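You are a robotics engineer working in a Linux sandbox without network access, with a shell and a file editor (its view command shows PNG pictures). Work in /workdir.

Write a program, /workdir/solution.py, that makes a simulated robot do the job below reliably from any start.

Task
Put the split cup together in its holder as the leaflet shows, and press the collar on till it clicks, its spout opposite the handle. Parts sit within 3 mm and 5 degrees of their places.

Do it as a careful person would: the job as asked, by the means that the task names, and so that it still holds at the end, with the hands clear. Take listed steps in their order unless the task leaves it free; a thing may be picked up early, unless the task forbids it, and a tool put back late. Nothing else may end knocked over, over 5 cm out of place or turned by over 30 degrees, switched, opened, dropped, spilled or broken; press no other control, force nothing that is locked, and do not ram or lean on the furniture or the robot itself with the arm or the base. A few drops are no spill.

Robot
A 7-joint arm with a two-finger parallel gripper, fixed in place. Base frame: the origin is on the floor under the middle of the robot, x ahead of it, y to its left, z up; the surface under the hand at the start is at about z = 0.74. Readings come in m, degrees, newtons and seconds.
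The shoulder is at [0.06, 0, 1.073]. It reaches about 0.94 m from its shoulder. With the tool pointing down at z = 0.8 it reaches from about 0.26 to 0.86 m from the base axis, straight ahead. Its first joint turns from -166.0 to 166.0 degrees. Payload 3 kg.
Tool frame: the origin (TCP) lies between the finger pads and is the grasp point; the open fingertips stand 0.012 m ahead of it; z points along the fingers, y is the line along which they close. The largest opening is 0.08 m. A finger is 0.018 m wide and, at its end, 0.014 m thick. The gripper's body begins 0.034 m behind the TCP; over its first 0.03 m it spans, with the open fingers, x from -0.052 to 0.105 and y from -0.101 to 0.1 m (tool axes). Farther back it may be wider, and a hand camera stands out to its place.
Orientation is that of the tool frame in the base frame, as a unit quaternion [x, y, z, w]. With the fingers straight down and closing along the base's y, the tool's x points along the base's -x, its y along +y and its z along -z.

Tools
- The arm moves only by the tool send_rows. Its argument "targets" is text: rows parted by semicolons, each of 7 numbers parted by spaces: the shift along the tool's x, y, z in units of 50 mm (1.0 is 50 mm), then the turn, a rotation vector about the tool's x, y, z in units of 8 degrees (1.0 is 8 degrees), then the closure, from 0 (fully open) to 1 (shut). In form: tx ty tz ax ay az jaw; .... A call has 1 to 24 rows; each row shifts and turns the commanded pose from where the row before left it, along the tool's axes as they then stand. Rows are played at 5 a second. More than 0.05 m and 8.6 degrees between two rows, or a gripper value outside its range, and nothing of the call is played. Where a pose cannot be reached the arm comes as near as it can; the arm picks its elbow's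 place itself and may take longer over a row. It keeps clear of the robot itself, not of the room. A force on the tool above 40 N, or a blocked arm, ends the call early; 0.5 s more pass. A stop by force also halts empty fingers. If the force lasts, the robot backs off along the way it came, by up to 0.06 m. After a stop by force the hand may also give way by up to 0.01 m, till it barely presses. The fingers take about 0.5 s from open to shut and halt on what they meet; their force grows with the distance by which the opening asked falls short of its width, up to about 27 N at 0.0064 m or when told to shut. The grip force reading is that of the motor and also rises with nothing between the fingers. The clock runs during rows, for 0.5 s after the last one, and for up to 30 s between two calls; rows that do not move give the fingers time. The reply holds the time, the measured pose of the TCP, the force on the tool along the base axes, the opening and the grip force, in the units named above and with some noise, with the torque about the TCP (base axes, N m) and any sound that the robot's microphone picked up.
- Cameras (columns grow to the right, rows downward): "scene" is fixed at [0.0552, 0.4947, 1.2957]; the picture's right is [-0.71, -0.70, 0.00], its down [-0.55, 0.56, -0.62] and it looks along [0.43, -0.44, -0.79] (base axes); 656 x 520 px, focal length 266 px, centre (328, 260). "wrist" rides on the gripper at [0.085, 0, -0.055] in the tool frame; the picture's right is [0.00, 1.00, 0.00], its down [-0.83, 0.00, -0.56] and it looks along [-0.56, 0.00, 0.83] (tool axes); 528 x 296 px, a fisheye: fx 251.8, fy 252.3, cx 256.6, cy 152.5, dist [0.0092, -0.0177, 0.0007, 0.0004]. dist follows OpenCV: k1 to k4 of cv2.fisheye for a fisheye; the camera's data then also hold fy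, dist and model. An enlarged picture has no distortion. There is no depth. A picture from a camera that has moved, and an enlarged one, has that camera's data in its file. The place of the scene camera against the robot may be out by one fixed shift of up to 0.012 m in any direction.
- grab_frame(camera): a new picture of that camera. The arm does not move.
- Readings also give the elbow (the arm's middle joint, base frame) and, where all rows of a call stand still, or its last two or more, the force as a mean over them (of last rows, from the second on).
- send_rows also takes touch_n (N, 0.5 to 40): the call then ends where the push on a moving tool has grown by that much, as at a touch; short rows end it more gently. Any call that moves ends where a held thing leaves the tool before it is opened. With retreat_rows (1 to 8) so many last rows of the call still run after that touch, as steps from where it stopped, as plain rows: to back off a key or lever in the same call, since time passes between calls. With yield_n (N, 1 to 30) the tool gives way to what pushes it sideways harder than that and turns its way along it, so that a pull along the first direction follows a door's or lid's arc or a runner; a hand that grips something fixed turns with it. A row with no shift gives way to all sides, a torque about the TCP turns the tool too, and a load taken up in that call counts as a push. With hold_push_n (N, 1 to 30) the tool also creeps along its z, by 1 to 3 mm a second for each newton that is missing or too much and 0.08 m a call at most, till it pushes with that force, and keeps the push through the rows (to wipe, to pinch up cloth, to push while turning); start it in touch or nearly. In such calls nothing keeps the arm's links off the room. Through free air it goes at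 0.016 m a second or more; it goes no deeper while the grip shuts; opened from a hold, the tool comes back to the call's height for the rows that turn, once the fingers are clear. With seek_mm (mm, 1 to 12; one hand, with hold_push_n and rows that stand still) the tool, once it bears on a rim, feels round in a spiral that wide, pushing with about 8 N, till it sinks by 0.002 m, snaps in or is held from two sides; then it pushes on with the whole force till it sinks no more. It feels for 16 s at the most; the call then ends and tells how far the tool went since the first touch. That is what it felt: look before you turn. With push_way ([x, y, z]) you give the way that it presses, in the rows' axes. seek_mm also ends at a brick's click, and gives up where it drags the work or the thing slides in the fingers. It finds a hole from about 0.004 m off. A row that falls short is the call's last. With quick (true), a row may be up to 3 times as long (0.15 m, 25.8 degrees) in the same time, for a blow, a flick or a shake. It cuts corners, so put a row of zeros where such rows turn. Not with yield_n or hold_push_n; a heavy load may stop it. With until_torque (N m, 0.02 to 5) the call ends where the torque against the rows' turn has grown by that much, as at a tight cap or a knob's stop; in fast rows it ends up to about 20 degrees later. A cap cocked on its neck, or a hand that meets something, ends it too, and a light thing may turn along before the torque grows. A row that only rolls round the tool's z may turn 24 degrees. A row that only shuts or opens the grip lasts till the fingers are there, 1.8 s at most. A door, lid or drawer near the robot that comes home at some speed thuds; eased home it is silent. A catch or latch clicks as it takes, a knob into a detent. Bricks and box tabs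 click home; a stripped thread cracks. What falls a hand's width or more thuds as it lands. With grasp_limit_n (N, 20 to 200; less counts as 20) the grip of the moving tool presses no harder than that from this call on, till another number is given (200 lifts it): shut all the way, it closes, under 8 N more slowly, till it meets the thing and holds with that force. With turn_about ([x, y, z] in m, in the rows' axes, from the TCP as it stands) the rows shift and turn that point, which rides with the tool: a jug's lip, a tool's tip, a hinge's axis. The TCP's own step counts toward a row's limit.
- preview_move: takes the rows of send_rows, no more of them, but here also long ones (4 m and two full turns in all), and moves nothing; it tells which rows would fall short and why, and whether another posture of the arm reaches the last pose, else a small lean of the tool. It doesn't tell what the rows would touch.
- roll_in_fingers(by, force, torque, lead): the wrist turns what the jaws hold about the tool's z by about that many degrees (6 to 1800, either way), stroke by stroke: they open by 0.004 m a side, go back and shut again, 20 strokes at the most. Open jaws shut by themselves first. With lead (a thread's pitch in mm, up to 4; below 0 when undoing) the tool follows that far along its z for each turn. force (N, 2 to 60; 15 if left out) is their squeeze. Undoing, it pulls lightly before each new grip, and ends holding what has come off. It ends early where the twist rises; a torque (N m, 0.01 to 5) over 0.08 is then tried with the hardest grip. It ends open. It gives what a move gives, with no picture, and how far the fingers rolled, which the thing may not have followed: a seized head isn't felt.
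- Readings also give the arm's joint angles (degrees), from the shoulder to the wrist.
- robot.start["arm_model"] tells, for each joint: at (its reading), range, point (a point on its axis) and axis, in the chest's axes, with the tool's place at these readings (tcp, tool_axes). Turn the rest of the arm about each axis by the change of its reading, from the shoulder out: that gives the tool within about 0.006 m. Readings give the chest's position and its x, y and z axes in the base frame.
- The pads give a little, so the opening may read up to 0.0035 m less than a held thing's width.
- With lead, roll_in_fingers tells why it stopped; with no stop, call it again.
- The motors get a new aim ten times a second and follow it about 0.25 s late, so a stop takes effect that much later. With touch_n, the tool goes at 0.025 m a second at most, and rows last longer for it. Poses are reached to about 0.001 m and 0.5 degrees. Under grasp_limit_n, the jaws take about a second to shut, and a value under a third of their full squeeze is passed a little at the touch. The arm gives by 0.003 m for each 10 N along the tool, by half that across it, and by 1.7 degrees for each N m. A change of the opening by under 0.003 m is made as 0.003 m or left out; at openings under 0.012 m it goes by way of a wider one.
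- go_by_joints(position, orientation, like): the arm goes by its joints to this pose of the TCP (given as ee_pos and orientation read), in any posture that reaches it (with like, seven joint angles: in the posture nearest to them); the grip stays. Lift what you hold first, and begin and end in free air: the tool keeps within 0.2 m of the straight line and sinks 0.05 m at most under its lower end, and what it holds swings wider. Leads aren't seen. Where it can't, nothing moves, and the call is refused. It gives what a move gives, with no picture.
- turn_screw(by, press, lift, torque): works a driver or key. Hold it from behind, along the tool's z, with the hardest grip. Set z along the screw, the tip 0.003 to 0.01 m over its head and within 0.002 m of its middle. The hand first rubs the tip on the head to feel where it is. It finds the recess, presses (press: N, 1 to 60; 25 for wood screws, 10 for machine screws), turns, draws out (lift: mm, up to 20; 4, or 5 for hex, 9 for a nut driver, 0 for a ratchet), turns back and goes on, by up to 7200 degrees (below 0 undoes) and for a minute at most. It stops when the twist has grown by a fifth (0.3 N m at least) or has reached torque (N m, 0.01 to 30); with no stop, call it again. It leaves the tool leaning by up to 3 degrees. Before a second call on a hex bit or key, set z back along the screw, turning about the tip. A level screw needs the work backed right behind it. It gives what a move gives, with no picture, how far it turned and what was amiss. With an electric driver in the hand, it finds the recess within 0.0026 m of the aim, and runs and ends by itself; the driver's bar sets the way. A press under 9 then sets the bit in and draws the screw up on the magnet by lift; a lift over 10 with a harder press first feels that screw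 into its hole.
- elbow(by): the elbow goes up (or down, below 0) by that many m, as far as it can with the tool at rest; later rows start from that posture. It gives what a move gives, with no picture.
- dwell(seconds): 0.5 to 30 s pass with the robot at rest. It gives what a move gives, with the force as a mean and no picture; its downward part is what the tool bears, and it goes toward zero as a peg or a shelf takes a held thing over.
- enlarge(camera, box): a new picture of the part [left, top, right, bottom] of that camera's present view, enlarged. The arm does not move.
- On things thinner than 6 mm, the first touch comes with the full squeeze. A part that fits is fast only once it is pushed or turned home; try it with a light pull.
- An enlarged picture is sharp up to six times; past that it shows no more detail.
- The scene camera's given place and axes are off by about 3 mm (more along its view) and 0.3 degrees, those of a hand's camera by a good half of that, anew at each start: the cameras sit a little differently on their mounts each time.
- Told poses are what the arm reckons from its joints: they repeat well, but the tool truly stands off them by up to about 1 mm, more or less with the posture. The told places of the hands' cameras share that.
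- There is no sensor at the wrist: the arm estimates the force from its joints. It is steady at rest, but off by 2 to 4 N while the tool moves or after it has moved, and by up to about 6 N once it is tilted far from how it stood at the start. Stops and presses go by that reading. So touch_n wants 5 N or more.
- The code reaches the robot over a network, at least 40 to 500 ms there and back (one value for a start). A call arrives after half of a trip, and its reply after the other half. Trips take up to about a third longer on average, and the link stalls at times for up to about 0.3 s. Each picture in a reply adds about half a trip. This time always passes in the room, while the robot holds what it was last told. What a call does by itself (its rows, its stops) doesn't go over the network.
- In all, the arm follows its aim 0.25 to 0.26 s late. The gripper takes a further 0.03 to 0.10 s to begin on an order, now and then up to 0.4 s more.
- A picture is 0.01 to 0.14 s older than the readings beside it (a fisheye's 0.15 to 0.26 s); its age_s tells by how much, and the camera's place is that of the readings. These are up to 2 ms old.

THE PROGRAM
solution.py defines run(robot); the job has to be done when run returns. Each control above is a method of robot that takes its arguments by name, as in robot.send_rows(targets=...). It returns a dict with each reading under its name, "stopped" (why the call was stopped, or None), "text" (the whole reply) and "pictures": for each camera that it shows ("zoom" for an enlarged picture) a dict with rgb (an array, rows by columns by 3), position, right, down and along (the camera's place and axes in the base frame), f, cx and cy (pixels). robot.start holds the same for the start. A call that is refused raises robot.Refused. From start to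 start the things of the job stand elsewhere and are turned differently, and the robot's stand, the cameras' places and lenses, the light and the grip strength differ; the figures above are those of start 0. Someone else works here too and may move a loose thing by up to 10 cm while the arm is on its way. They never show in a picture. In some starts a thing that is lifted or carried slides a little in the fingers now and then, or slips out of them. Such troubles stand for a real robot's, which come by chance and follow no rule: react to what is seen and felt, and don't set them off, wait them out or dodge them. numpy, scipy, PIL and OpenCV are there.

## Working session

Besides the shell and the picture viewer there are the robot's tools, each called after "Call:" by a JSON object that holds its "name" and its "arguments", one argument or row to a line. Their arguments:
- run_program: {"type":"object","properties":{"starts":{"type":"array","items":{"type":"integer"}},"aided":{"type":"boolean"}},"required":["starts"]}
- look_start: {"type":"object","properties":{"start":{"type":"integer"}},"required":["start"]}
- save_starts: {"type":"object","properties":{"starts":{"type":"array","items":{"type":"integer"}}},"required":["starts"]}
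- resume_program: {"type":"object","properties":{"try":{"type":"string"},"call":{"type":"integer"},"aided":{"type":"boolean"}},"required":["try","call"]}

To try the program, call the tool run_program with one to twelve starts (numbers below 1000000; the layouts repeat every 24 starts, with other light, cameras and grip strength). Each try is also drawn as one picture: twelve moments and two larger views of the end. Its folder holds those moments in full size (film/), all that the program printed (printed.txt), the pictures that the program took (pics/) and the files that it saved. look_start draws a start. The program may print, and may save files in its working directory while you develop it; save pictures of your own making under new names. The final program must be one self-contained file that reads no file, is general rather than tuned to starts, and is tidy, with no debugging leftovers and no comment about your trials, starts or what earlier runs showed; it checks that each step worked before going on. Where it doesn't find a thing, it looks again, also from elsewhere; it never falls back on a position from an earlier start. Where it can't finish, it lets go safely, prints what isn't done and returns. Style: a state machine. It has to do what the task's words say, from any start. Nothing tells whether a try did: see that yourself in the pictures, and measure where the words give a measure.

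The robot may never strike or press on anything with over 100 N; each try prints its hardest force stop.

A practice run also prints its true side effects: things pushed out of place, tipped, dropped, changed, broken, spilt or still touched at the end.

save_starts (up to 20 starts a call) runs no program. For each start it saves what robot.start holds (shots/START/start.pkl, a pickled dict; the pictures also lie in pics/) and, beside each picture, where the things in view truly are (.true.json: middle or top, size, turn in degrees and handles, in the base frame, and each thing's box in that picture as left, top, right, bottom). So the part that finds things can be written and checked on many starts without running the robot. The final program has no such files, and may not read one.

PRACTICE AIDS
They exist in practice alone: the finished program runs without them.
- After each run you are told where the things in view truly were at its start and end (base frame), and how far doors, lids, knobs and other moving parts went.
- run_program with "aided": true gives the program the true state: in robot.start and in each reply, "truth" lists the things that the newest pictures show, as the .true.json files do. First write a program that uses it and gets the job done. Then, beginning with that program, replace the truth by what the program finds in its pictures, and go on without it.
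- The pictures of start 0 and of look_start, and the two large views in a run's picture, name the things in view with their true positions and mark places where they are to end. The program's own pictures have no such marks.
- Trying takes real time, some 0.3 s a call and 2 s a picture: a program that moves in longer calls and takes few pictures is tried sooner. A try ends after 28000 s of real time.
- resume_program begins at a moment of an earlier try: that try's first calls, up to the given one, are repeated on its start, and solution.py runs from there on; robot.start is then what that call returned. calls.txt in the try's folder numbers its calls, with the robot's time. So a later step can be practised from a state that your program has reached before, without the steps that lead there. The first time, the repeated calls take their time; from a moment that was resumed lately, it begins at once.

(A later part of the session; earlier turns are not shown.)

```bash
cd /workdir && cat src/a_geometry.py src/b_view.py
```

```text
"""Put the split cup together: five dividers, the handle, and the collar pressed on till it clicks.

Parts are found by fitting their outlines to pictures of the wrist camera. A state machine (Job)
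takes each part through finding, grasping, checking the hold, fitting and checking the result.
Lengths are in metres and angles in degrees; part drawings are written in millimetres.
"""
import copy
import itertools
from collections import Counter
from contextlib import suppress
from dataclasses import dataclass, replace

import cv2
import numpy as np
from scipy.ndimage import map_coordinates
from scipy.spatial.transform import Rotation

MM = 0.001
UP = np.array([0.0, 0.0, 1.0])


# ---------------------------------------------------------------- poses (4 x 4 matrices)

def pose(position=(0, 0, 0), rotation=np.eye(3)):
    matrix = np.eye(4)
    matrix[:3, :3], matrix[:3, 3] = rotation, position
    return matrix


def turn(x=0.0, y=0.0, z=0.0):
    """The rotation matrix of a rotation vector."""
    return Rotation.from_rotvec([x, y, z], degrees=True).as_matrix()


def rotation_vector(rotation):
    return Rotation.from_matrix(rotation).as_rotvec(degrees=True)


def inverse(frame):
    return np.linalg.inv(frame)


def place(frame, points):
    """Points given in a frame, in the frame's parent."""
    return np.asarray(points) @ frame[:3, :3].T + frame[:3, 3]


def shifted(frame, by):
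    return pose(frame[:3, 3] + by, frame[:3, :3])


def spun(frame, yaw):
    """A frame turned about its own z."""
    return frame @ pose(rotation=turn(z=yaw))


def turned_about(frame, rotation, pivot):
    return pose(pivot + rotation @ (frame[:3, 3] - pivot), rotation @ frame[:3, :3])


def moved(frame, change):
    """A frame shifted (mm) and turned along and about its own axes."""
    return frame @ pose(change[:3] * MM, turn(*change[3:]))


def change_between(before, after):
    """The shift (mm) and turn that take one frame to another, along and about the first one's axes."""
    step = inverse(before) @ after
    return np.r_[step[:3, 3] / MM, rotation_vector(step[:3, :3])]


def heading(yaw):
    """The level unit vector of a yaw."""
    return np.array([np.cos(np.radians(yaw)), np.sin(np.radians(yaw)), 0.0])


def bearing(vector):
    """The yaw of a vector."""
    return float(np.degrees(np.arctan2(vector[1], vector[0])))


def wrap(angle, middle=0.0, period=360.0):
    return (angle - middle + period / 2) % period - period / 2 + middle


def length(vector):
    return float(np.linalg.norm(vector))


def angle_between(a, b):
    return float(np.degrees(np.arctan2(length(np.cross(a, b)), np.dot(a, b))))


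# ---------------------------------------------------------------- shapes (lists of convex solids)

def box(xs, ys, zs, bevel=0.0):
    """The corners of a box, its edges cut back by a bevel."""
    corners = np.array(list(itertools.product(xs, ys, zs)), float)
    if bevel:
        inward = np.sign(corners.mean(0) - corners) * bevel
        corners = np.vstack([corners + inward * keep for keep in 1 - np.eye(3)])
    return corners * MM


def ring(radii, zs, first=0.0, last=360.0, step=7.5):
    """A ring, or an arc of one, as a row of wedges."""
    angles = np.radians(np.linspace(first, last, round((last - first) / step) + 1))
    return [np.array([(r * np.cos(a), r * np.sin(a), z) for a in pair for r in radii for z in zs]) * MM
            for pair in zip(angles, angles[1:])]


def both_sides(solid):
    return [solid, solid * (1, -1, 1)]


def prism(outline, zs):
    return np.array([(x, y, z) for x, y in outline for z in zs]) * MM


def divider_shape(size):
    """A plate whose two lower corners are cut off."""
    half = size / 2
    return [np.vstack([box((-half, half), (-1.5, 1.5), (3, 58)), box((3 - half, half - 3), (-1.5, 1.5), (0,))])]


# A part's frame lies in the middle of its foot; x runs the way that the cup's x does when it is fitted.
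HANDLE_SHAPE = [box((-23, -19.5), (-8, 8), (0, 32), 0.45), box((-20.5, -10.5), (-3.9, 3.9), (2, 32), 0.4),
                box((-12, 22.5), (-6.8, 6.8), (21.3, 32), 1.15), box((13, 22.5), (-6.8, 6.8), (0.3, 30), 1.15)]
COLLAR_SHAPE = (ring((53.75, 56.75), (0, 23.7), -157.5, 157.5) + ring((53.75, 56.75), (0, 11.5), 157.5, 202.5)
                + ring((46, 55), (7.9, 11.5)) + [box((55, 64), (-11.4, 11.4), (0, 11.5), 0.5)]
                + both_sides(prism([(-50.3, 21.2), (-51.7, 23.6), (-71, 8.2), (-72.4, 10.6)], (8, 23.7)))
                + [prism([(-50.3, 21.2), (-50.3, -21.2), (-71.9, 9), (-71.9, -9)], (9, 11.5))])

# The cup's frame lies in the middle of its rim, x toward the handle's slot.
CUP_BODY = [np.vstack(ring((53,), (-50, 0)))]
CUP_RIM = [np.vstack(pair) for pair in zip(ring((50, 52.2), (0,), step=5), ring((53.15,), (-1,), step=5))]
SLOT_BLOCK = [box((52, 61), (-11.5, 11.5), (-44.5, -8.5))]
SLOT_FACES = (both_sides(box((53.5, 61), (8.55, 11.5), (-8.5,))) + both_sides(box((58.25, 61), (4.55, 8.55), (-8.5,)))
              + both_sides(box((61,), (4.55, 11.5), (-44.5, -8.5))) + [box((61,), (-11.5, 11.5), (-44.5, -41.5))])


def finger_shape(opening):
    """Both fingers, in the tool's frame."""
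    gap = opening / 2 / MM
    link = np.array([(x, gap + y, z) for x in (-10, 10) for y, z in ((8, -8), (15, -8), (17, -34), (32, -34))])
    return both_sides(box((-9, 9), (gap, gap + 14), (-9, 10))) + both_sides(link * MM)


# ---------------------------------------------------------------- pictures

# Colours as (hue, its tolerance, least saturation, most saturation), with the white put right.
PURPLE, RED = (275, 45, 0.22, 2), (12, 12, 0.62, 2)
YELLOW, TEAL = (50, 14, 0.58, 2), (172, 28, 0.18, 2)
BROWN, GREY = (24, 6, 0.35, 0.65), (0, 360, -1, 0.16)
BARE_WOOD = (38, 6.5, 0.2, 0.5)


class View:
    """A picture and its camera, with the colour cast (white) taken out."""

    def __init__(self, picture, white, origin=None):
        self.rgb = cv2.GaussianBlur((picture["rgb"] / white).astype(np.float32), (0, 0), 0.7)
        self.hsv = cv2.cvtColor(self.rgb / 255, cv2.COLOR_RGB2HSV)
        self.size = self.rgb.shape[:2]
        self.hidden = np.zeros(self.size, bool)
        self.origin = np.asarray(picture["position"] if origin is None else origin, float)
        self.axes = np.array([picture["right"], picture["down"], picture["along"]], float)
        self.focal = np.array([picture["f"], picture.get("fy", picture["f"])], float)
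        self.centre = np.array([picture["cx"], picture["cy"]], float) - 0.5
        self.fisheye = picture["dist"] if picture.get("model") == "fisheye" else None
        self.maps = {}

    def likeness(self, colour):
        """How much each pixel has this colour, from 0 to 1."""
        if colour not in self.maps:
            hue, tolerance, least, most = colour
            h, s, v = np.moveaxis(self.hsv, -1, 0)
            margins = [(tolerance - abs(wrap(h - hue))) / 4, (s - least) / 0.08, (most - s) / 0.08, (v - 0.07) / 0.04]
            self.maps[colour] = np.clip(np.min(margins, 0) + 0.5, 0, 1)
        return self.maps[colour]

    def radius(self, angle):
        """How far from the centre, in focal lengths, a ray at this angle to the axis falls."""
        if self.fisheye is None:
            return np.tan(np.minimum(angle, 1.5))
        return angle * np.polyval([*self.fisheye[::-1], 1.0], angle ** 2)

    def project(self, points):
        local = (np.asarray(points) - self.origin) @ self.axes.T
        aside = np.linalg.norm(local[..., :2], axis=-1, keepdims=True) + 1e-12
        angle = np.minimum(np.arctan2(aside, local[..., 2:]), 1.6)
        return self.centre + self.focal * self.radius(angle) * local[..., :2] / aside

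    def on_level(self, pixel, z):
        """The point at height z that a pixel shows, or None if it looks past that level."""
        aside = (np.asarray(pixel, float) - self.centre) / self.focal + 1e-9
        angles = np.linspace(0, 1.45, 600)
        angle = np.interp(length(aside), self.radius(angles), angles)
        ray = np.r_[np.sin(angle) * aside / length(aside), np.cos(angle)] @ self.axes
        return self.origin + ray * (z - self.origin[2]) / ray[2] if ray[2] < -0.2 else None

    def scale(self, point):
        """Pixels to the metre at a point."""
        return self.focal[0] / length(point - self.origin)

    def shows(self, pixels):
        within = ((pixels >= 2) & (pixels <= np.array(self.size[::-1]) - 3)).all(-1)
        return within & (sample(self.hidden.view(np.uint8), pixels) < 0.5)

    def draw(self, solids, frame):
        """The mask that solids cover, and the hull of each as (corner numbers, pixels)."""
        mask, hulls = np.zeros(self.size, np.uint8), []
        pixels = self.project(place(frame, np.vstack(solids))).astype(np.float32)
        for corners in np.split(pixels, np.cumsum([len(solid) for solid in solids])[:-1]):
            order = cv2.convexHull(corners, returnPoints=False)[:, 0]
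            cv2.fillConvexPoly(mask, np.rint(corners[order] * 16).astype(np.int32), 1, shift=4)
            hulls.append((order, corners[order]))
        return mask, hulls

    def without(self, solids, frame):
        """The same view with what these solids cover left out of all measuring."""
        view = copy.copy(self)
        view.hidden = self.hidden | (grown(self.draw(solids, frame)[0], 4) > 0)
        return view

    def with_pale(self, colour, solids, frame):
        """The same view in which, on these solids, a colour also counts where a reflection washes it out."""
        hue, tolerance, least, most = colour
        pale = self.likeness((hue, tolerance - 3, min(least, 0.27), most)) * self.draw(solids, frame)[0]
        view = copy.copy(self)
        view.maps = {**self.maps, colour: np.maximum(self.likeness(colour), pale)}
        return view

    def share(self, colour, mask):
        """How much of a mask has this colour."""
        return float(self.likeness(colour)[mask > 0].mean()) if mask.any() else 0.0

    def outline(self, solids, frame):
        """Points on the visible outline of solids, in their own frame, and its outward normals."""
        mask, hulls = self.draw(solids, frame)
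        ends = np.vstack([np.stack([solid[order], solid[np.roll(order, -1)]], 1)
                          for solid, (order, _) in zip(solids, hulls)])
        runs = np.vstack([np.roll(corners, -1, 0) - corners for _, corners in hulls])
        spans = np.linalg.norm(runs, axis=1) + 1e-9
        counts = np.clip(np.rint(spans / 3), 0, 60).astype(int)
        edge = np.repeat(np.arange(len(counts)), counts)
        share = (np.arange(len(edge)) - np.repeat(np.cumsum(counts) - counts, counts) + 0.5) / counts[edge]
        points = ends[edge, 0] + share[:, None] * (ends[edge, 1] - ends[edge, 0])
        normals = (runs[:, ::-1] * (1, -1) / spans[:, None])[edge]
        pixels = self.project(place(frame, points))
        keep = self.shows(pixels) & (sample(mask, pixels + 2.2 * normals) < 0.3)
        return points[keep], normals[keep]

    def edges(self, pixels, normals, colour, reach):
        """Where along each normal the thing ends, and how clearly. With no colour: where it gets darker."""
        steps = np.arange(-reach - 3, reach + 4)
        line = pixels[:, None] + steps[:, None] * normals[:, None]
        rgb = sample(self.rgb, line)
        slope = np.linalg.norm(rgb[:, 2:] - rgb[:, :-2], axis=-1)
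        if colour is None:
            level = np.log(rgb.sum(-1) + 30)
            drop = (level[:, 2:-4] - level[:, 4:-2]) * 6
        else:
            level = sample(self.likeness(colour), line)
            drop = np.maximum(level[:, :-6], level[:, 1:-5]) - np.minimum(level[:, 5:-1], level[:, 6:])
        peak = (slope[:, 2:-2] >= slope[:, 1:-3]) & (slope[:, 2:-2] >= slope[:, 3:-1])
        clear = np.clip(drop, 0, 1) * peak * slope[:, 2:-2] / (slope[:, 2:-2] + 12) * self.shows(line[:, 3:-3])
        best = np.argmax(clear * np.exp(-0.5 * (steps[3:-3] / reach) ** 2), 1)
        rows = np.arange(len(best))
        before, at, after = (slope[rows, best + k] for k in (1, 2, 3))
        between = np.clip((after - before) / (2 * np.maximum(2 * at - before - after, 1e-6)), -0.5, 0.5)
        return steps[3:-3][best] + between, clear[rows, best]


def sample(image, pixels):
    """Values of a picture at pixels given as (..., 2), between the pixels' centres too."""
    if image.ndim == 3:
        return np.stack([sample(image[..., channel], pixels) for channel in range(3)], -1)
    return map_coordinates(image, [pixels[..., 1], pixels[..., 0]], np.float32, order=1, mode="nearest")


def grown(mask, by):
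    return cv2.dilate(mask, cv2.getStructuringElement(cv2.MORPH_ELLIPSE, (2 * by + 1, 2 * by + 1)))


def white_of(picture):
    """The colour cast of a picture, from its bright and nearly grey pixels."""
    rgb = cv2.blur(picture["rgb"].astype(np.float32), (5, 5)).reshape(-1, 3)
    rgb = rgb[(rgb.min(1) > 80) & (rgb.max(1) < 250)]
    white = np.ones(3)
    for limit in (0.26, 0.18, 0.12):
        even = rgb / white
        pale = rgb[even.min(1) > (1 - limit) * even.max(1)]
        if len(pale) > 200:
            white = np.median(pale / pale.mean(1, keepdims=True), 0)
    return white


# ---------------------------------------------------------------- fitting shapes to pictures

def fit(views, solids, colour, guess, spread, reach=4.0):
    """Moves a guessed pose till the solids' outline lies on edges of the pictures.

    The spread tells how far the guess may be off along (mm) and about its own axes, the reach how
    far (mm) to look for edges at first. Gives the pose and the share of the outline that was found.
    """
    change, spread, support = np.zeros(6), np.asarray(spread, float), 0.0
    for stage in (1, 1, 0.6, 0.35, 0.2, 0):
        frame, marks = moved(guess, change), []
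        for view in views:
            points, normals = view.outline(solids, frame)
            pixels = view.project(place(frame, points))
            span = int(np.clip(reach * MM * stage * view.scale(frame[:3, 3]), 3, 40))
            offsets, clear = view.edges(pixels, normals, colour, span)
            # A long straight edge counts for little more than a short one.
            shares = 1 / ((normals @ normals.T > 0.97).sum(1) + 8)
            marks.append((view, points, normals, (pixels * normals).sum(1) + offsets, clear, shares, 0 * shares + span))
        targets, clear, shares, spans = (np.concatenate([mark[k] for mark in marks]) for k in (3, 4, 5, 6))
        if len(targets) < 12:
            return guess, 0.0

        def misses(trial):
            return targets - np.concatenate([(view.project(place(moved(guess, trial), points)) * normals).sum(1)
                                             for view, points, normals, *_ in marks])

        miss = misses(change)
        slopes = np.stack([(miss - misses(change + 0.05 * axis)) / 0.05 for axis in np.eye(6)], 1)
        step = np.zeros(6)
        for softness in (1, 0.6, 0.35, 0.35):
            weights = 25 * shares * clear / (1 + ((miss - slopes @ step) / (softness * spans)) ** 2) ** 2
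            weighted = slopes.T * weights
            step = np.linalg.solve(weighted @ slopes + np.diag(spread ** -2), weighted @ miss - change / spread ** 2)
        change += step
        support = float(np.average((clear > 0.15) & (abs(miss - slopes @ step) < 1.5), weights=shares))
    return moved(guess, change), support


def best_fit(view, solids, colour, guesses, spread, reach=3.0):
    """The best of the fits that begin at several guesses."""
    return max((fit([view], solids, colour, guess, spread, reach) for guess in guesses), key=lambda trial: trial[1])


def stencil(view, solids, frame):
    """Weights that add up to 1 over the solids and to -1 over a band around them."""
    mask = view.draw(solids, frame)[0]
    band = grown(mask, int(np.clip(3 * MM * view.scale(frame[:3, 3]), 2, 12))) - mask
    mask, band = mask * ~view.hidden, band * ~view.hidden
    return (mask / max(mask.sum(), 1) - band / max(band.sum(), 1)).astype(np.float32)


def agreement(view, solids, colour, frame):
    """1 where the colour fills the solids' outline and no more, 0 where it has nothing to do with it."""
    return float((stencil(view, solids, frame) * view.likeness(colour)).sum())
```

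```bash
cd /workdir && cat src/c_find.py src/d_arm.py
```

```text
# ---------------------------------------------------------------- finding the cup

TABLE_Z = 0.74
RIM_Z = TABLE_Z + 0.068
CUP_FLOOR_Z = TABLE_Z + 0.009
HOLDER_Z = TABLE_Z + 0.018
BLOCK_Z = TABLE_Z + 0.022


def spot_cup(view):
    """The middle of a grey disc of the cup's size in a brown holder, or None."""
    cell = 0.004
    xs, ys = np.meshgrid(np.arange(-0.9, 1.0, cell), np.arange(-0.95, 0.95, cell))
    radii = np.hypot(*np.meshgrid(*[np.arange(-18, 19) * cell] * 2))
    disc, band = radii < 0.050, (radii > 0.057) & (radii < 0.067)

    def mean_over(area, colour, z):
        pixels = view.project(np.dstack([xs, ys, np.full_like(xs, z)]))
        level = sample(view.likeness(colour), pixels) * view.shows(pixels)
        return cv2.filter2D(level, -1, area / area.sum())

    rim = mean_over(disc, GREY, RIM_Z) - mean_over(band, GREY, RIM_Z)
    score = rim * np.minimum(mean_over(band, BROWN, HOLDER_Z) / 0.3, 1)
    best = np.unravel_index(np.argmax(score), score.shape)
    return np.array([xs[best], ys[best], RIM_Z]) if score[best] > 0.3 else None


def fit_rim(view, cup, reach=4.0, rise=1.0):
    """The cup's pose with its place measured anew, and how much of the rim bears that out."""
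    return fit([view], CUP_RIM, None, cup, (reach, reach, rise, 0.1, 0.1, 0.01), reach)


def spot_slot(views, middle):
    """The cup's yaw, roughly: the side on which something grey stands out from its body."""
    clear = [(view, grown(view.draw(CUP_BODY, pose(middle))[0], 3) == 0) for view in views]

    def greyness(yaw):
        masks = [(view, free & (view.draw(SLOT_BLOCK, pose(middle, turn(z=yaw)))[0] > 0)) for view, free in clear]
        return sum((view.likeness(GREY)[mask] - 0.6).sum() for view, mask in masks)

    return max(range(0, 360, 3), key=greyness)


def fit_slot(view, cup, doubt):
    """The cup's pose with its yaw measured on the handle's slot, and how much of the slot bears that out."""
    guesses = [spun(cup, yaw) for yaw in range(-doubt, doubt + 1)]
    turned, support = best_fit(view, SLOT_FACES, None, guesses, (0.1, 0.05, 0.1, 0.01, 0.01, 2), 1.0)
    return pose(cup[:3, 3], turn(z=bearing(turned[:3, 0]))), support


# ---------------------------------------------------------------- finding loose parts

@dataclass(eq=False)
class Rest:
    """A way for a part to stand or lie: what shows of it, how it is turned, and the height it rests on."""
    shape: list
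    rotation: np.ndarray
    level: float
    yaws: range = range(0, 360, 10)
    spread: tuple = (5, 5, 0.6, 0.3, 0.3, 8)

    def at(self, spot, yaw):
        """The part's pose when the middle of what shows of it lies over a spot."""
        rotation = turn(z=yaw) @ self.rotation
        corners = np.vstack(self.shape) @ rotation.T
        middle = rotation @ middle_of(self.shape)
        return pose([spot[0] - middle[0], spot[1] - middle[1], self.level - corners[:, 2].min()], rotation)


@dataclass
class Sighting:
    """A pose in which a part was seen, and how well the pictures bear it out, from 0 to 1."""
    rest: Rest
    pose: np.ndarray
    score: float

    @property
    def middle(self):
        return place(self.pose, middle_of(self.rest.shape))

    @property
    def upright(self):
        """The pose without the lean that a slot allows: fingers that lean would wedge the part in it."""
        return turned_about(self.pose, turn(z=bearing(self.pose[:3, 0])) @ self.pose[:3, :3].T, self.middle)


def middle_of(solids):
    corners = np.vstack(solids)
    return (corners.min(0) + corners.max(0)) / 2


def patches(view, colour, least_area, least_wood=0.0):
    """The middles (pixels) of the patches of a colour that aren't printed on white paper, with some table around."""
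    coloured = np.uint8((view.likeness(colour) > 0.5) & ~view.hidden)
    count, labels, stats, middles = cv2.connectedComponentsWithStats(coloured)
    for label in range(1, count):
        spot = view.on_level(middles[label], TABLE_Z + 0.02)
        if spot is None or stats[label, cv2.CC_STAT_AREA] < least_area * view.scale(spot) ** 2:
            continue
        mask = np.uint8(labels == label)
        near, far = ((grown(mask, by) > grown(mask, 3)) & ~view.hidden for by in (6, 20))
        if view.share(GREY, near) < 0.6 and view.share(BARE_WOOD, far) >= least_wood:
            yield middles[label]


def match(view, colour, rest, pixel):
    """Poses near a pixel in which a part fits the colour there, the best first."""
    height = place(rest.at((0, 0), 0), middle_of(rest.shape))[2]
    spot = view.on_level(pixel, height)
    if spot is None:
        return []
    slack = int(0.035 * view.scale(spot))
    level = np.pad(view.likeness(colour), slack)
    found = []
    for yaw in rest.yaws:
        weights = stencil(view, rest.shape, rest.at(spot, yaw))
        left, top, wide, high = cv2.boundingRect(np.uint8(weights != 0))
        if not wide:
            continue
        scores = cv2.matchTemplate(level[top:top + high + 2 * slack, left:left + wide + 2 * slack],
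                                   weights[top:top + high, left:left + wide], cv2.TM_CCORR)
        _, score, _, where = cv2.minMaxLoc(scores)
        there = view.on_level(pixel + np.array(where) - slack, height)
        if there is not None:
            found.append(Sighting(rest, rest.at(there, yaw), score))
    return sorted(found, key=lambda sighting: -sighting.score)


def tumbled_poses(views, solids, colour, spot):
    """Poses near a spot, however turned, in which solids cover much of their colour and little else; the best first."""
    random = np.random.default_rng(int(views[0].rgb.sum()))
    middle = middle_of(solids)
    owners = [solids[number] for number in np.linspace(0, len(solids) - 1, 60).round().astype(int)]
    points = np.array([random.dirichlet(np.full(len(solid), 1.5 / len(solid))) @ solid for solid in owners]) - middle
    levels = [cv2.GaussianBlur(view.likeness(colour) * ~view.hidden, (0, 0), MM * view.scale(spot)) for view in views]

    def merit(guesses):
        clouds = guesses[:, None, :3] + points @ Rotation.from_rotvec(guesses[:, 3:]).as_matrix().transpose(0, 2, 1)
        fills, areas = [], []
        for view, level in zip(views, levels):
            pixels = view.project(clouds)
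            scatter = pixels - pixels.mean(1, keepdims=True)
            fills.append(sample(level, pixels) * (clouds[..., 2] > TABLE_Z - 3 * MM))
            areas.append(np.sqrt(abs(np.linalg.det(scatter.transpose(0, 2, 1) @ scatter))))
        return (np.mean(fills, 0) ** 2).mean(1) * np.mean(np.mean(fills, 2) * areas, 0) ** 0.5

    guesses = np.c_[spot + random.normal(0, 0.02, (2500, 3)), Rotation.random(2500, random).as_rotvec()]
    scores = merit(guesses)
    for stride in np.geomspace(1, 0.1, 240):
        trials = guesses + stride * random.normal(0, np.repeat([0.008, 0.25], 3), guesses.shape)
        trial_scores = merit(trials)
        better = trial_scores > scores
        guesses[better], scores[better] = trials[better], trial_scores[better]
        keep = np.argsort(-scores)[:max(int(0.97 * len(scores)), 40)]
        guesses, scores = guesses[keep], scores[keep]
    return [pose(guess[:3], turn(*np.degrees(guess[3:]))) @ pose(-middle) for guess in guesses]


def refined(views, colour, rest, guess):
    """A sighting fitted to pictures, scored by its colour and its outline alike."""
    frame, support = fit(views, rest.shape, colour, guess, rest.spread)
    filling = np.mean([agreement(view, rest.shape, colour, frame) for view in views])
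    return Sighting(rest, frame, (support + filling) / 2)


# ---------------------------------------------------------------- the arm

SHOULDER = np.array([0.06, 0.0, 1.073])
CAMERA_MOUNT = np.array([0.085, 0.0, -0.055])
FINGERS_DOWN = np.diag([-1.0, 1.0, -1.0])
EASY_YAWS = (-97, 178)
FULL_OPENING = 0.08
FINGERTIP = 0.012


def azimuth(point):
    """The yaw at which a point lies from the shoulder."""
    return bearing(point - SHOULDER)


def downward(position, yaw):
    """The tool with its fingers straight down and its camera looking along a yaw."""
    return pose(position, turn(z=yaw) @ FINGERS_DOWN)


def yaw_and_tilt(tool):
    """The tool's yaw, counted within the wrist's range, and its tilt as a rotation vector."""
    back = -tool[:3, 2]
    axis = np.cross(UP, back)
    tilt = axis / max(length(axis), 1e-9) * angle_between(UP, back)
    return wrap(bearing(-turn(*-tilt) @ tool[:3, 0]), azimuth(tool[:3, 3]) + 45), tilt


def tilt_of(tool):
    return angle_between(tool[:3, 2], -UP)


def awkwardness(tool):
    """By how much the tool's yaw lies outside the range that the wrist takes with ease."""
    yaw = yaw_and_tilt(tool)[0] - azimuth(tool[:3, 3])
    return abs(yaw - np.clip(yaw, *EASY_YAWS))


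def spare_reach(tool):
    """How far the wrist stays short of the stretched arm's length."""
    flange = tool[:3, 3] - 0.2104 * tool[:3, 2] - SHOULDER
    along = flange @ tool[:3, 2]
    return 0.7193 - np.hypot(along, length(flange - along * tool[:3, 2]) - 0.088)


def wrist_bend(tool):
    """The angle between forearm and fingers with the elbow up. Where there is none left, the arm twists itself."""
    outward = heading(azimuth(tool[:3, 3]))
    wrist = tool[:3, 3] - 0.2104 * tool[:3, 2] - 0.088 * outward - SHOULDER
    fold = np.arccos(min((0.393 ** 2 + length(wrist) ** 2 - 0.327 ** 2) / (2 * 0.393 * length(wrist)), 1))
    return angle_between(wrist, -UP) - 12 - np.degrees(fold + np.arctan2(tool[:3, 2] @ outward, -tool[2, 2]))


def strain(tool):
    """What speaks against a pose of the tool for the arm's sake."""
    spare = spare_reach(tool)
    return awkwardness(tool) / 5 + max(12 - wrist_bend(tool), 0) / 5 + max(0.01 - spare, 0) * 100 - spare


def within_reach(tool, pivot=None, stroke=0.0):
    """The tool, leaned outward about a pivot just so far that the arm reaches it and a stroke beyond."""
    pivot = tool[:3, 3] if pivot is None else pivot
    for lean in np.arange(0, 40, 0.25):
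        leaned = turned_about(tool, turn(*heading(azimuth(pivot) - 90) * lean), pivot)
        if spare_reach(advanced(leaned, stroke)) > 0.004:
            break
    return leaned


def advanced(tool, by):
    """The tool moved along its fingers."""
    return shifted(tool, by * tool[:3, 2])


def at_height(tool, z):
    return shifted(tool, (z - tool[2, 3]) * UP)


def path_between(start, target, step):
    """Poses along a straight line, with the wrist turning the way that keeps it within its range."""
    ends = np.array([np.r_[tool[:3, 3], np.hstack(yaw_and_tilt(tool))] for tool in (start, target)])
    way = ends[1] - ends[0]
    count = int(max(length(way[:3]) / step, (abs(way[3]) + length(way[4:])) / 7)) + 1
    return [turned_about(downward(row[:3], row[3]), turn(*row[4:]), row[:3])
            for row in np.linspace(*ends, count + 1)[1:]]


class Mishap(Exception):
    """A move ended early: the arm was blocked or fell short, or what it held left the fingers."""


class Arm:
    """Moves the tool to poses of the base frame, and takes pictures with the wrist camera."""

    def __init__(self, robot):
        self.robot = robot
        self.read(robot.start)
        self.aim, self.opening, self.mount = self.tool, FULL_OPENING, CAMERA_MOUNT
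        self.white = white_of(robot.start["pictures"]["wrist"])
        self.first_view, self.first_tool = View(robot.start["pictures"]["wrist"], self.white), self.tool

    def read(self, reply):
        self.tool = pose(reply["ee_pos"], Rotation.from_quat(reply["orientation"]).as_matrix())
        self.width, self.joints, self.heard = reply["width"], reply["joint angles"], str(reply.get("heard", ""))

    def rows(self, poses):
        """The text of the rows that lead from the last aim through these poses."""
        steps = [change_between(before, after) for before, after in zip([self.aim, *poses], poses)]
        rows = [[*step[:3] / 50, *step[3:] / 8, 1 - self.opening / FULL_OPENING] for step in steps]
        return "; ".join(" ".join(f"{x:.5f}" for x in row) for row in rows)

    def play(self, poses, touch=None):
        """Plays a row for each pose. Tells whether a touch of the given force ended them."""
        guard = {"touch_n": touch} if touch else {}
        for first in range(0, len(poses), 24):
            batch = poses[first:first + 24]
            reply = self.robot.send_rows(targets=self.rows(batch), **guard)
            self.read(reply)
            stopped = reply["stopped"] or ("fell short" if length(change_between(batch[-1], self.tool)) > 20 else "")
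            self.aim = self.tool if stopped else batch[-1]
            if "as much as was asked" in stopped:
                return True
            if stopped:
                raise Mishap(stopped)
        return False

    def go(self, target, step=0.03, touch=None, pressing=False):
        """Moves straight to a pose and stands still. Tells whether a touch ended the move."""
        target = within_reach(target)
        touched = self.play([*path_between(self.aim, target, step), target], touch)
        if not touched and not pressing:
            # Rows are steps from the last aim, so what is known of that aim is kept true to the readings.
            miss = change_between(self.aim, self.tool)
            self.aim = moved(self.aim, miss * (0.4 if length(miss[:3]) < 1.5 else 1))
        return touched

    def draw_along(self, by, push):
        """Moves sideways and all the while presses down on what the fingertips touch."""
        poses = [shifted(self.aim, by * share) for share in np.linspace(0, 1, 24)]
        self.read(self.robot.send_rows(targets=self.rows(poses), hold_push_n=push))
        self.aim = self.tool

    def can_go(self, *targets):
        """Whether the arm would reach these poses, one after the other."""
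        return "fall short" not in self.robot.preview_move(targets=self.rows(targets))["text"]

    def unwind(self, target):
        """Takes the posture in which the arm stands in one upright plane at a pose, if there is a way to it."""
        position, orientation = target[:3, 3], Rotation.from_matrix(target[:3, :3]).as_quat()
        ahead = azimuth(position)
        plane = [ahead, -10, 0, 130, 0, 60, ahead - yaw_and_tilt(target)[0]]
        with suppress(self.robot.Refused):
            self.read(self.robot.go_by_joints(position=position.tolist(), orientation=orientation.tolist(), like=plane))
            self.aim = self.tool

    def lift_elbow(self):
        """Takes the elbow as high as it goes with the tool at rest."""
        with suppress(self.robot.Refused):
            self.read(self.robot.elbow(by=0.3))

    def rise(self, z):
        if self.aim[2, 3] < z - 0.005:
            self.go(at_height(self.aim, z))

    def get_clear(self, z):
        """Rises to a height, by the joints if the arm has come up against the robot's own body."""
        try:
            self.rise(z)
        except Mishap:
            self.unwind(downward((*self.tool[:2, 3], z + 0.05), yaw_and_tilt(self.tool)[0]))

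    def travel(self, target):
        """Goes to a pose by way of a height at which the hand is clear of the work."""
        self.rise(min(target[2, 3], RIM_Z + 0.08))
        self.go(target)

    def set_opening(self, opening):
        self.opening = opening
        self.play([self.aim] * 2)

    def picture(self, points=None, margin=0.0):
        """The wrist camera's whole picture, or the enlarged part of it that holds the points and a margin."""
        if points is None:
            return self.robot.grab_frame(camera="wrist")["pictures"]["wrist"]
        points = place(self.first_tool @ inverse(self.tool), points)
        pixels, border = self.first_view.project(points), margin * self.first_view.scale(points.mean(0))
        size = np.array(self.first_view.size[::-1])
        low = np.clip(pixels.min(0) - border, 0, size - 40)
        high = np.clip(pixels.max(0) + border, low + 40, size)
        return self.robot.enlarge(camera="wrist", box=[int(x) for x in (*low, *high)])["pictures"]["zoom"]

    def look(self, solids=None, frame=None, margin=0.01):
        """A view of everything, or a close one of solids that stand at a pose."""
        picture = self.picture() if solids is None else self.picture(place(frame, np.vstack(solids)), margin)
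        return View(picture, self.white, place(self.tool, self.mount)).without(finger_shape(self.width), self.tool)
```

```bash
cd /workdir && cat src/e_parts.py
```

```text
# ---------------------------------------------------------------- the parts

MISSING, ENTERED, SEATED = "missing", "entered", "seated"
HOVER_Z = RIM_Z + 0.05


@dataclass
class Grip:
    """A way to hold a part."""
    pose: np.ndarray        # of the tool, in the part's frame
    width: float            # of the part there
    opening: float          # of the fingers around it
    drawback: float = 0.0

    def squeezed(self, hold):
        """A part's pose in the tool once the fingers have centred it and laid its faces flat to their own."""
        faces = hold @ self.pose
        twist = turn(*np.degrees(np.cross(faces[:3, 1], (0, 1, 0))))
        return shifted(turned_about(hold, twist, faces[:3, 3]), np.array([0, -faces[1, 3], 0]))


@dataclass
class Plan:
    """How a part is to be moved: where it is, the grip on it, and where it goes."""
    stand: np.ndarray
    grip: Grip
    goal: np.ndarray

    @property
    def take(self):
        """The tool's pose as it takes the part."""
        return self.stand @ self.grip.pose

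    @property
    def put(self):
        """The tool's pose as it lets go."""
        return self.goal @ self.grip.pose

    @property
    def tool(self):
        """The pose for taking the part, leaned where the arm needs that."""
        return within_reach(self.take)

    @property
    def hover(self):
        """From where the part gets a last close look."""
        return downward((*self.tool[:2, 3], HOVER_Z), yaw_and_tilt(self.tool)[0])


class Part:
    """A part of the cup. Its seat is a pose in the cup's frame."""
    name: str
    colour: tuple
    shape: list
    held_shape: list        # what shows of it in its colour between the fingers
    least_area: float       # of its patch in a picture,
    least_stray_area: float  # and of one that is worth a close look after a slip
    rest: Rest              # as it is laid out
    grips: list             # by which it can be fitted
    seat: np.ndarray
    height: float
    least_overlap: float    # with the fingers, for it to be carried on
    mouth: np.ndarray       # the point of it that enters first
    travel: float           # from entering to its seat
    least_depth: float      # before it may be let go
    play: float             # with which it enters
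    grip_spread: tuple      # of its pose: as it is gripped,
    held_spread: tuple      # as it is carried,
    slid_spread: tuple      # and after sliding in the fingers
    lookalikes: list        # turns about its middle that change its look but little
    alike = (0,)            # yaws that leave it the same
    twists = (0,)           # yaws by which it may slide round in the fingers
    astray = False          # whether it may lie anyhow, after a slip

    def sight(self, view, expected=None):
        """The best sighting of the part as it is laid out, or None; of two alike, the one near where it is expected."""
        def distance(sighting):
            return 0 if expected is None else length((sighting.middle - expected)[:2])

        def merit(sighting):
            return sighting.score - 4 * np.clip(distance(sighting), 0.015, 0.06)

        def best_from(seeds):
            rough = [sighting for seed in seeds for sighting in match(view, self.colour, self.rest, seed)[:3]]
            return [refined([view], self.colour, self.rest, sighting.pose)
                    for sighting in sorted(rough, key=merit)[-6:] if sighting.score > 0.2]

        found = best_from(patches(view, self.colour, self.least_area))
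        again = ([max(found, key=merit).middle] if found else []) + ([] if expected is None else [expected])
        found += best_from(map(view.project, again))
        if found and expected is not None:
            best, nearest = max(found, key=merit), min(found, key=distance)
            guesses = self.close_guesses(best.pose) + self.close_guesses(nearest.pose)
            found = [refined([view], self.colour, rest, guess) for rest, guess in guesses]
        return max(found, key=merit, default=None)

    def close_guesses(self, rough):
        """What a rough pose may turn out to be from close above."""
        return [(self.rest, rough)]

    def fallen_into(self, cup):
        """Poses in which the part tends to come to rest in the cup."""
        return []

    def sight_anyhow(self, views, spot, likely=()):
        """The best sighting of the part near a spot, however it lies; some poses may be more likely than others."""
        anyhow = replace(self.rest, shape=self.shape, spread=(8, 8, 8, 15, 15, 15))

        def merit(sighting):
            return sum(sighting.score + refined([view], self.colour, anyhow, sighting.pose).score for view in views)

        def best_of(guesses):
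            return max((refined(views, self.colour, anyhow, guess) for guess in guesses), key=merit)

        likely = sorted(likely, key=lambda one: sum(agreement(view, self.shape, self.colour, one) for view in views))
        found = best_of(tumbled_poses(views, self.shape, self.colour, spot)[:24:3] + likely[-8:])
        middle = pose(middle_of(self.shape))
        found = best_of([found.pose @ middle @ pose(rotation=flip) @ inverse(middle) for flip in self.lookalikes])
        tidy = refined(views, self.colour, self.rest, self.rest.at(found.middle, bearing(found.pose[:3, 0])))
        return tidy if tidy.score > found.score - 0.05 else found

    def rescues(self, stand, cup, spot):
        """Plans that take the part from where it has fallen to a bare spot or onto the cup, nearer to being fitted."""
        raise NotImplementedError

    def marks(self):
        """Points on the part that the hand has to stay clear of."""
        return np.vstack(self.shape)

    def deepest(self, hold):
        """How far the part is led in while it is held."""
        return self.travel + 2 * MM

    def fit_held(self, view, guess, spread, reach):
        """The part's pose between the fingers, and how well the picture bears it out."""
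        return fit([view], self.held_shape, self.colour, guess, spread, reach)

    def settled(self, hold, grip):
        """A measured hold, put right where the fingers fix it better than a picture does."""
        return hold

    def overlap(self, hold):
        """How far the fingers reach down the part."""
        return self.height - place(inverse(hold), (0, 0, FINGERTIP))[2]

    def seating(self, view, cup, felt=False):
        """Whether the part is missing, has entered or is seated, by a picture and by whether it was felt to be home."""
        raise NotImplementedError


class Divider(Part):
    """A plate that stands in the slotted block, and slides down one of the cup's five slots."""
    height, least_overlap = 58 * MM, 8 * MM
    mouth, travel, least_depth, play = np.zeros(3), 58 * MM, 8 * MM, 0.6 * MM
    least_area, least_stray_area, alike = 1.2e-4, 2.4e-4, (0, 180)
    grips = [Grip(downward((0, 0, z * MM), 180), 3 * MM, 12 * MM, (z - 40) / 8) for z in (40, 48)]
    lookalikes = [turn(), turn(y=180)]
    grip_spread, held_spread, slid_spread = (2, 1, .05, 2, .1, 1), (.05, 1, .5, 1, .05, 1), (.05, 1, 5, 1, .05, 1)

    def __init__(self, kind, colour, size, slot):
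        self.name, self.colour, self.size, self.shape = f"{kind} divider", colour, size, divider_shape(size)
        self.seat = pose((0, slot * 17 * MM, -58 * MM))
        self.top = box((-size / 2, size / 2), (-1.5, 1.5), (58,))
        self.held_shape = [self.top, box((size / 2,), (-1.5, 1.5), (3, 58))]
        above_block = [box((-size / 2, size / 2), (-1.5, 1.5), (16, 58))]
        self.rest = Rest(above_block, np.eye(3), BLOCK_Z, range(0, 180, 3), (5, 5, 0.1, 1.5, 0.1, 8))

    def close_guesses(self, rough):
        return [(replace(self.rest, shape=shape), spun(rough, yaw) @ pose((x * MM, 0, 0)))
                for shape in (self.shape, self.held_shape) for yaw in self.alike for x in (0, -6, 6)]

    def fallen_into(self, cup):
        rests = [Rest(self.shape, turn(y=-slope) @ turn(x=90), CUP_FLOOR_Z) for slope in (40, 80)]
        aslant = [rest.at(cup[:3, 3] + aside * MM * heading(yaw), yaw)
                  for rest, aside, yaw in itertools.product(rests, (0, 6, 14), range(0, 360, 10))]
        wedges = np.random.default_rng(0).uniform((-20, -38, -20, -20, -25, 0), (20, 38, 20, 20, 25, 180), (1200, 6))
        centred = pose(-middle_of(self.shape))
        return aslant + [cup @ pose(np.array(middle) * MM, turn(z=yaw) @ turn(x=lean) @ turn(y=roll)) @ centred
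                         for *middle, yaw, lean, roll in wedges]

    def edge_grips(self):
        """Grips across the plate's height: square to one face, or aslant at an end."""
        face = pose(middle_of(self.shape), turn(x=-90))
        spots = [(x, 0, 10.5) for x in (0, -20, 20)] + [(end * (self.size / 2 - 3), end * 40, 6) for end in (1, -1)]
        for (x, swing, back), yaw in itertools.product(spots, (0, 180)):
            tool = face @ pose((x * MM, 0, 0), turn(y=swing)) @ downward(back * MM * UP, yaw)
            yield Grip(tool, 58 * MM, 70 * MM, abs(x) / 40 + abs(swing) / 20)

    def face_grips(self):
        """Grips on the plate's faces, all round its border."""
        half = self.size / 2
        borders = ((0, 29, half), (90, half, 29), (180, 29, half), (270, half, 29))
        for (side, reach, span), along, lean in itertools.product(borders, (-1, 0, 1), (-30, 0, 30)):
            tip = pose(np.array([along * (span - 12), 0, reach - 13]) * MM, turn(y=lean))
            tool = pose(middle_of(self.shape), turn(y=side)) @ tip @ downward(FINGERTIP * UP, 0)
            yield Grip(tool, 3 * MM, 13 * MM, 1 + abs(along) / 4)

    def levelled(self, stand):
        """A pose that is nearly flat, made quite so: fingers that lean at all would miss one of the thin edges."""
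        middle, normal = place(stand, middle_of(self.shape)), stand[:3, 1] * np.sign(stand[2, 1])
        if abs(stand[2, 1]) < np.cos(np.radians(6)):
            return stand
        flat = turned_about(stand, turn(*np.degrees(np.cross(normal, UP))), middle)
        return shifted(flat, max(TABLE_Z + 1.5 * MM - middle[2], 0) * UP)

    @staticmethod
    def raised(flat):
        """The pose to which it is scooped up from lying flat on the cup."""
        return shifted(flat @ pose(rotation=turn(x=-52)), 6 * MM * UP)

    def rescues(self, stand, cup, spot):
        """Taken by its edges it goes flat onto the cup, jutting out; taken by its faces it is tipped onto the table."""
        def scooping(flat):
            return min(strain(spun(self.raised(flat), yaw) @ self.grips[1].pose) for yaw in self.alike)

        on_cup = min((cup @ pose((17 * heading(side) + 1.5 * UP) * MM, turn(z=side + 90) @ turn(x=90))
                      for side in (45, -45)), key=scooping)
        for face in (spun(self.levelled(stand), yaw) for yaw in self.alike):
            for grip in self.edge_grips():
                yield Plan(face, grip, on_cup)
            for grip in self.face_grips():
                tipped = turn(x=25) @ FINGERS_DOWN @ grip.pose[:3, :3].T
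                yield Plan(face, grip, Rest(self.shape, tipped, TABLE_Z).at(spot, azimuth(spot)))

    def marks(self):
        half = self.size / 2
        return np.array([(x, 0, z) for x in np.linspace(-half, half, 11) for z in np.linspace(0, 58, 7)]) * MM

    def deepest(self, hold):
        return self.height - self.overlap(hold) - 2 * MM

    def fit_held(self, view, guess, spread, reach):
        """Its long edges look alike wherever it is held, so its colour also has to end at its lower corner."""
        found, support = super().fit_held(view, guess, spread, reach)
        within, beyond = (view.draw([box((self.size / 2,), (-1, 1), zs)], found)[0] for zs in ((4.5, 8), (-2, 1.5)))
        return found, (2 * support + view.share(self.colour, within) - view.share(self.colour, beyond)) / 3

    def settled(self, hold, grip):
        return grip.squeezed(hold)

    def seating(self, view, cup, felt=False):
        millimetre, inside = view.scale(cup[:3, 3]) * MM, view.draw(CUP_BODY, cup)[0]
        frames = [shifted(cup @ self.seat, rise * MM * UP) for rise in range(0, 50, 2)]
        tops = [view.draw([self.top], frame)[0] for frame in frames]
        bodies = [grown(view.draw(self.shape, frame)[0], round(1.5 * millimetre)) for frame in frames]
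        bands = [inside * (grown(top, round(5 * millimetre)) > body) for top, body in zip(tops, bodies)]
        in_slot = [view.share(self.colour, top) > 0.25 and view.share(self.colour, band) < 0.12
                   for top, band in zip(tops, bands)]
        may_jut = max(view.share(self.colour, top > bodies[0]) for top in tops[2:]) > 0.15
        if in_slot[0] and (felt or not may_jut):
            return SEATED
        return ENTERED if any(in_slot) and not felt else MISSING


class Handle(Part):
    """Its key slides down the slot on the outside of the cup."""
    name, colour, least_area, least_stray_area = "handle", PURPLE, 3e-4, 1.2e-4
    shape = held_shape = HANDLE_SHAPE
    rest = Rest(shape, np.eye(3), TABLE_Z)
    lookalikes = [turn(), turn(z=180)]
    seat = pose((77.15 * MM, 0, -41.5 * MM))
    height, least_overlap = 32 * MM, 7 * MM
    mouth, travel, least_depth, play = np.array([-21.25 * MM, 0, 0]), 33 * MM, 8 * MM, 0.3 * MM
    grips = [Grip(downward((1 * MM, 0, z * MM), yaw), 13.6 * MM, 32 * MM, (z - 20) / 10 + (180 - yaw) / 500)
             for z in (20, 28, 36) for yaw in (180, 0)]
    grip_spread, held_spread, slid_spread = (2, .5, .05, 1, .1, 1), (.1, .3, .2, .3, .1, .3), (.5, .5, 5, 1, 1, 1)

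    def rescues(self, stand, cup, spot):
        """It is taken across any of its sides and left on its feet, else on its side, else just turned round."""
        sides = [((0, 0, 22), turn(z=90), 45.5), ((14, 0, 22), turn(), 13.6), ((0, 0, 26), turn(), 13.6),
                 ((17.5, 0, 16), turn(x=90), 31.7), ((-17, 0, 16), turn(x=90), 32)]
        swings = np.arange(0, 360, 22.5)
        # Let go at a slant, it drops the rest of the way onto its feet or its side.
        aims = [(turn(x=roll), 0) for roll in (0, 12, -12)] + [(turn(y=25), 1), (turn(y=-25), 1)]
        aims += [(turn(x=roll), 5) for roll in (90, -90, 105, -105, 120, -120)] + [(stand[:3, :3], 10)]
        for (point, across, width), swing, yaw, back in itertools.product(sides, swings, (0, 180), (0, 9)):
            tool = pose(np.array(point) * MM, across @ turn(y=swing)) @ downward(back * MM * UP, yaw)
            for rotation, drawback in aims if tilt_of(stand @ tool) < 50 else []:
                tilt = tilt_of(pose(rotation=rotation) @ tool)
                grip = Grip(tool, width * MM, (width + 16) * MM, drawback + tilt / 40 + back / 18)
                for way in range(0, 360, 30) if tilt < 58 else []:
                    goal = Rest(self.shape, rotation, TABLE_Z).at(spot, way)
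                    if length(change_between(stand, goal)[3:]) > 55:
                        yield Plan(stand, grip, goal)

    def seating(self, view, cup, felt=False):
        guesses = [shifted(cup @ self.seat, rise * MM * UP) for rise in (0, 10, 20)]
        support = best_fit(view, self.shape[2:], self.colour, guesses, (.5, 2, 5, 1, 1, 2))[1]
        return MISSING if support < 0.5 else SEATED if felt else ENTERED


class Collar(Part):
    """It goes over the rim with its tab over the handle's slot, which puts its spout opposite the handle."""
    name, colour, least_area, least_stray_area = "collar", PURPLE, 1e-3, 2e-3
    shape = held_shape = COLLAR_SHAPE
    rest = Rest(shape, np.eye(3), TABLE_Z)
    lookalikes = [turn(z=yaw) @ turn(x=flip) for yaw in range(0, 360, 20) for flip in (0, 180)]
    twists = (0, -3, 3, -6, 6, -9, 9)
    seat = pose((0, 0, -7.5 * MM))
    height, least_overlap = 23.7 * MM, 7.5 * MM
    mouth, travel, least_depth, play = np.zeros(3), 7.5 * MM, 4 * MM, 0.4 * MM
    grips = [Grip(downward((55.25 * heading(angle) + 24.7 * UP) * MM, angle + side), 3 * MM, 16 * MM)
             for angle in range(-140, 141, 10) for side in (90, -90)]
    grip_spread, held_spread, slid_spread = (2, 2, .5, 2, 2, 2), (1, 1, 1, 1.5, 1.5, 1.5), (2, 2, 5, 3, 3, 2)

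    def rescues(self, stand, cup, spot):
        return [Plan(stand, grip, self.rest.at(spot, bearing(stand[:3, 0]))) for grip in self.grips]

    def seating(self, view, cup, felt=False):
        seat = cup @ self.seat
        found, support = fit([view], self.shape, self.colour, seat, (1, 1, 2, 2, 2, 3))
        miss = change_between(seat, found)
        in_place = support > 0.6 and length(miss[:3]) < 3 and length(miss[3:]) < 4
        return MISSING if not in_place else SEATED if felt else ENTERED


def parts_in_order():
    """The parts in the order of the leaflet."""
    return [Divider("long", RED, 99, 0), Divider("medium", TEAL, 92, 1), Divider("medium", TEAL, 92, -1),
            Divider("short", YELLOW, 69, 2), Divider("short", YELLOW, 69, -2), Handle(), Collar()]
```

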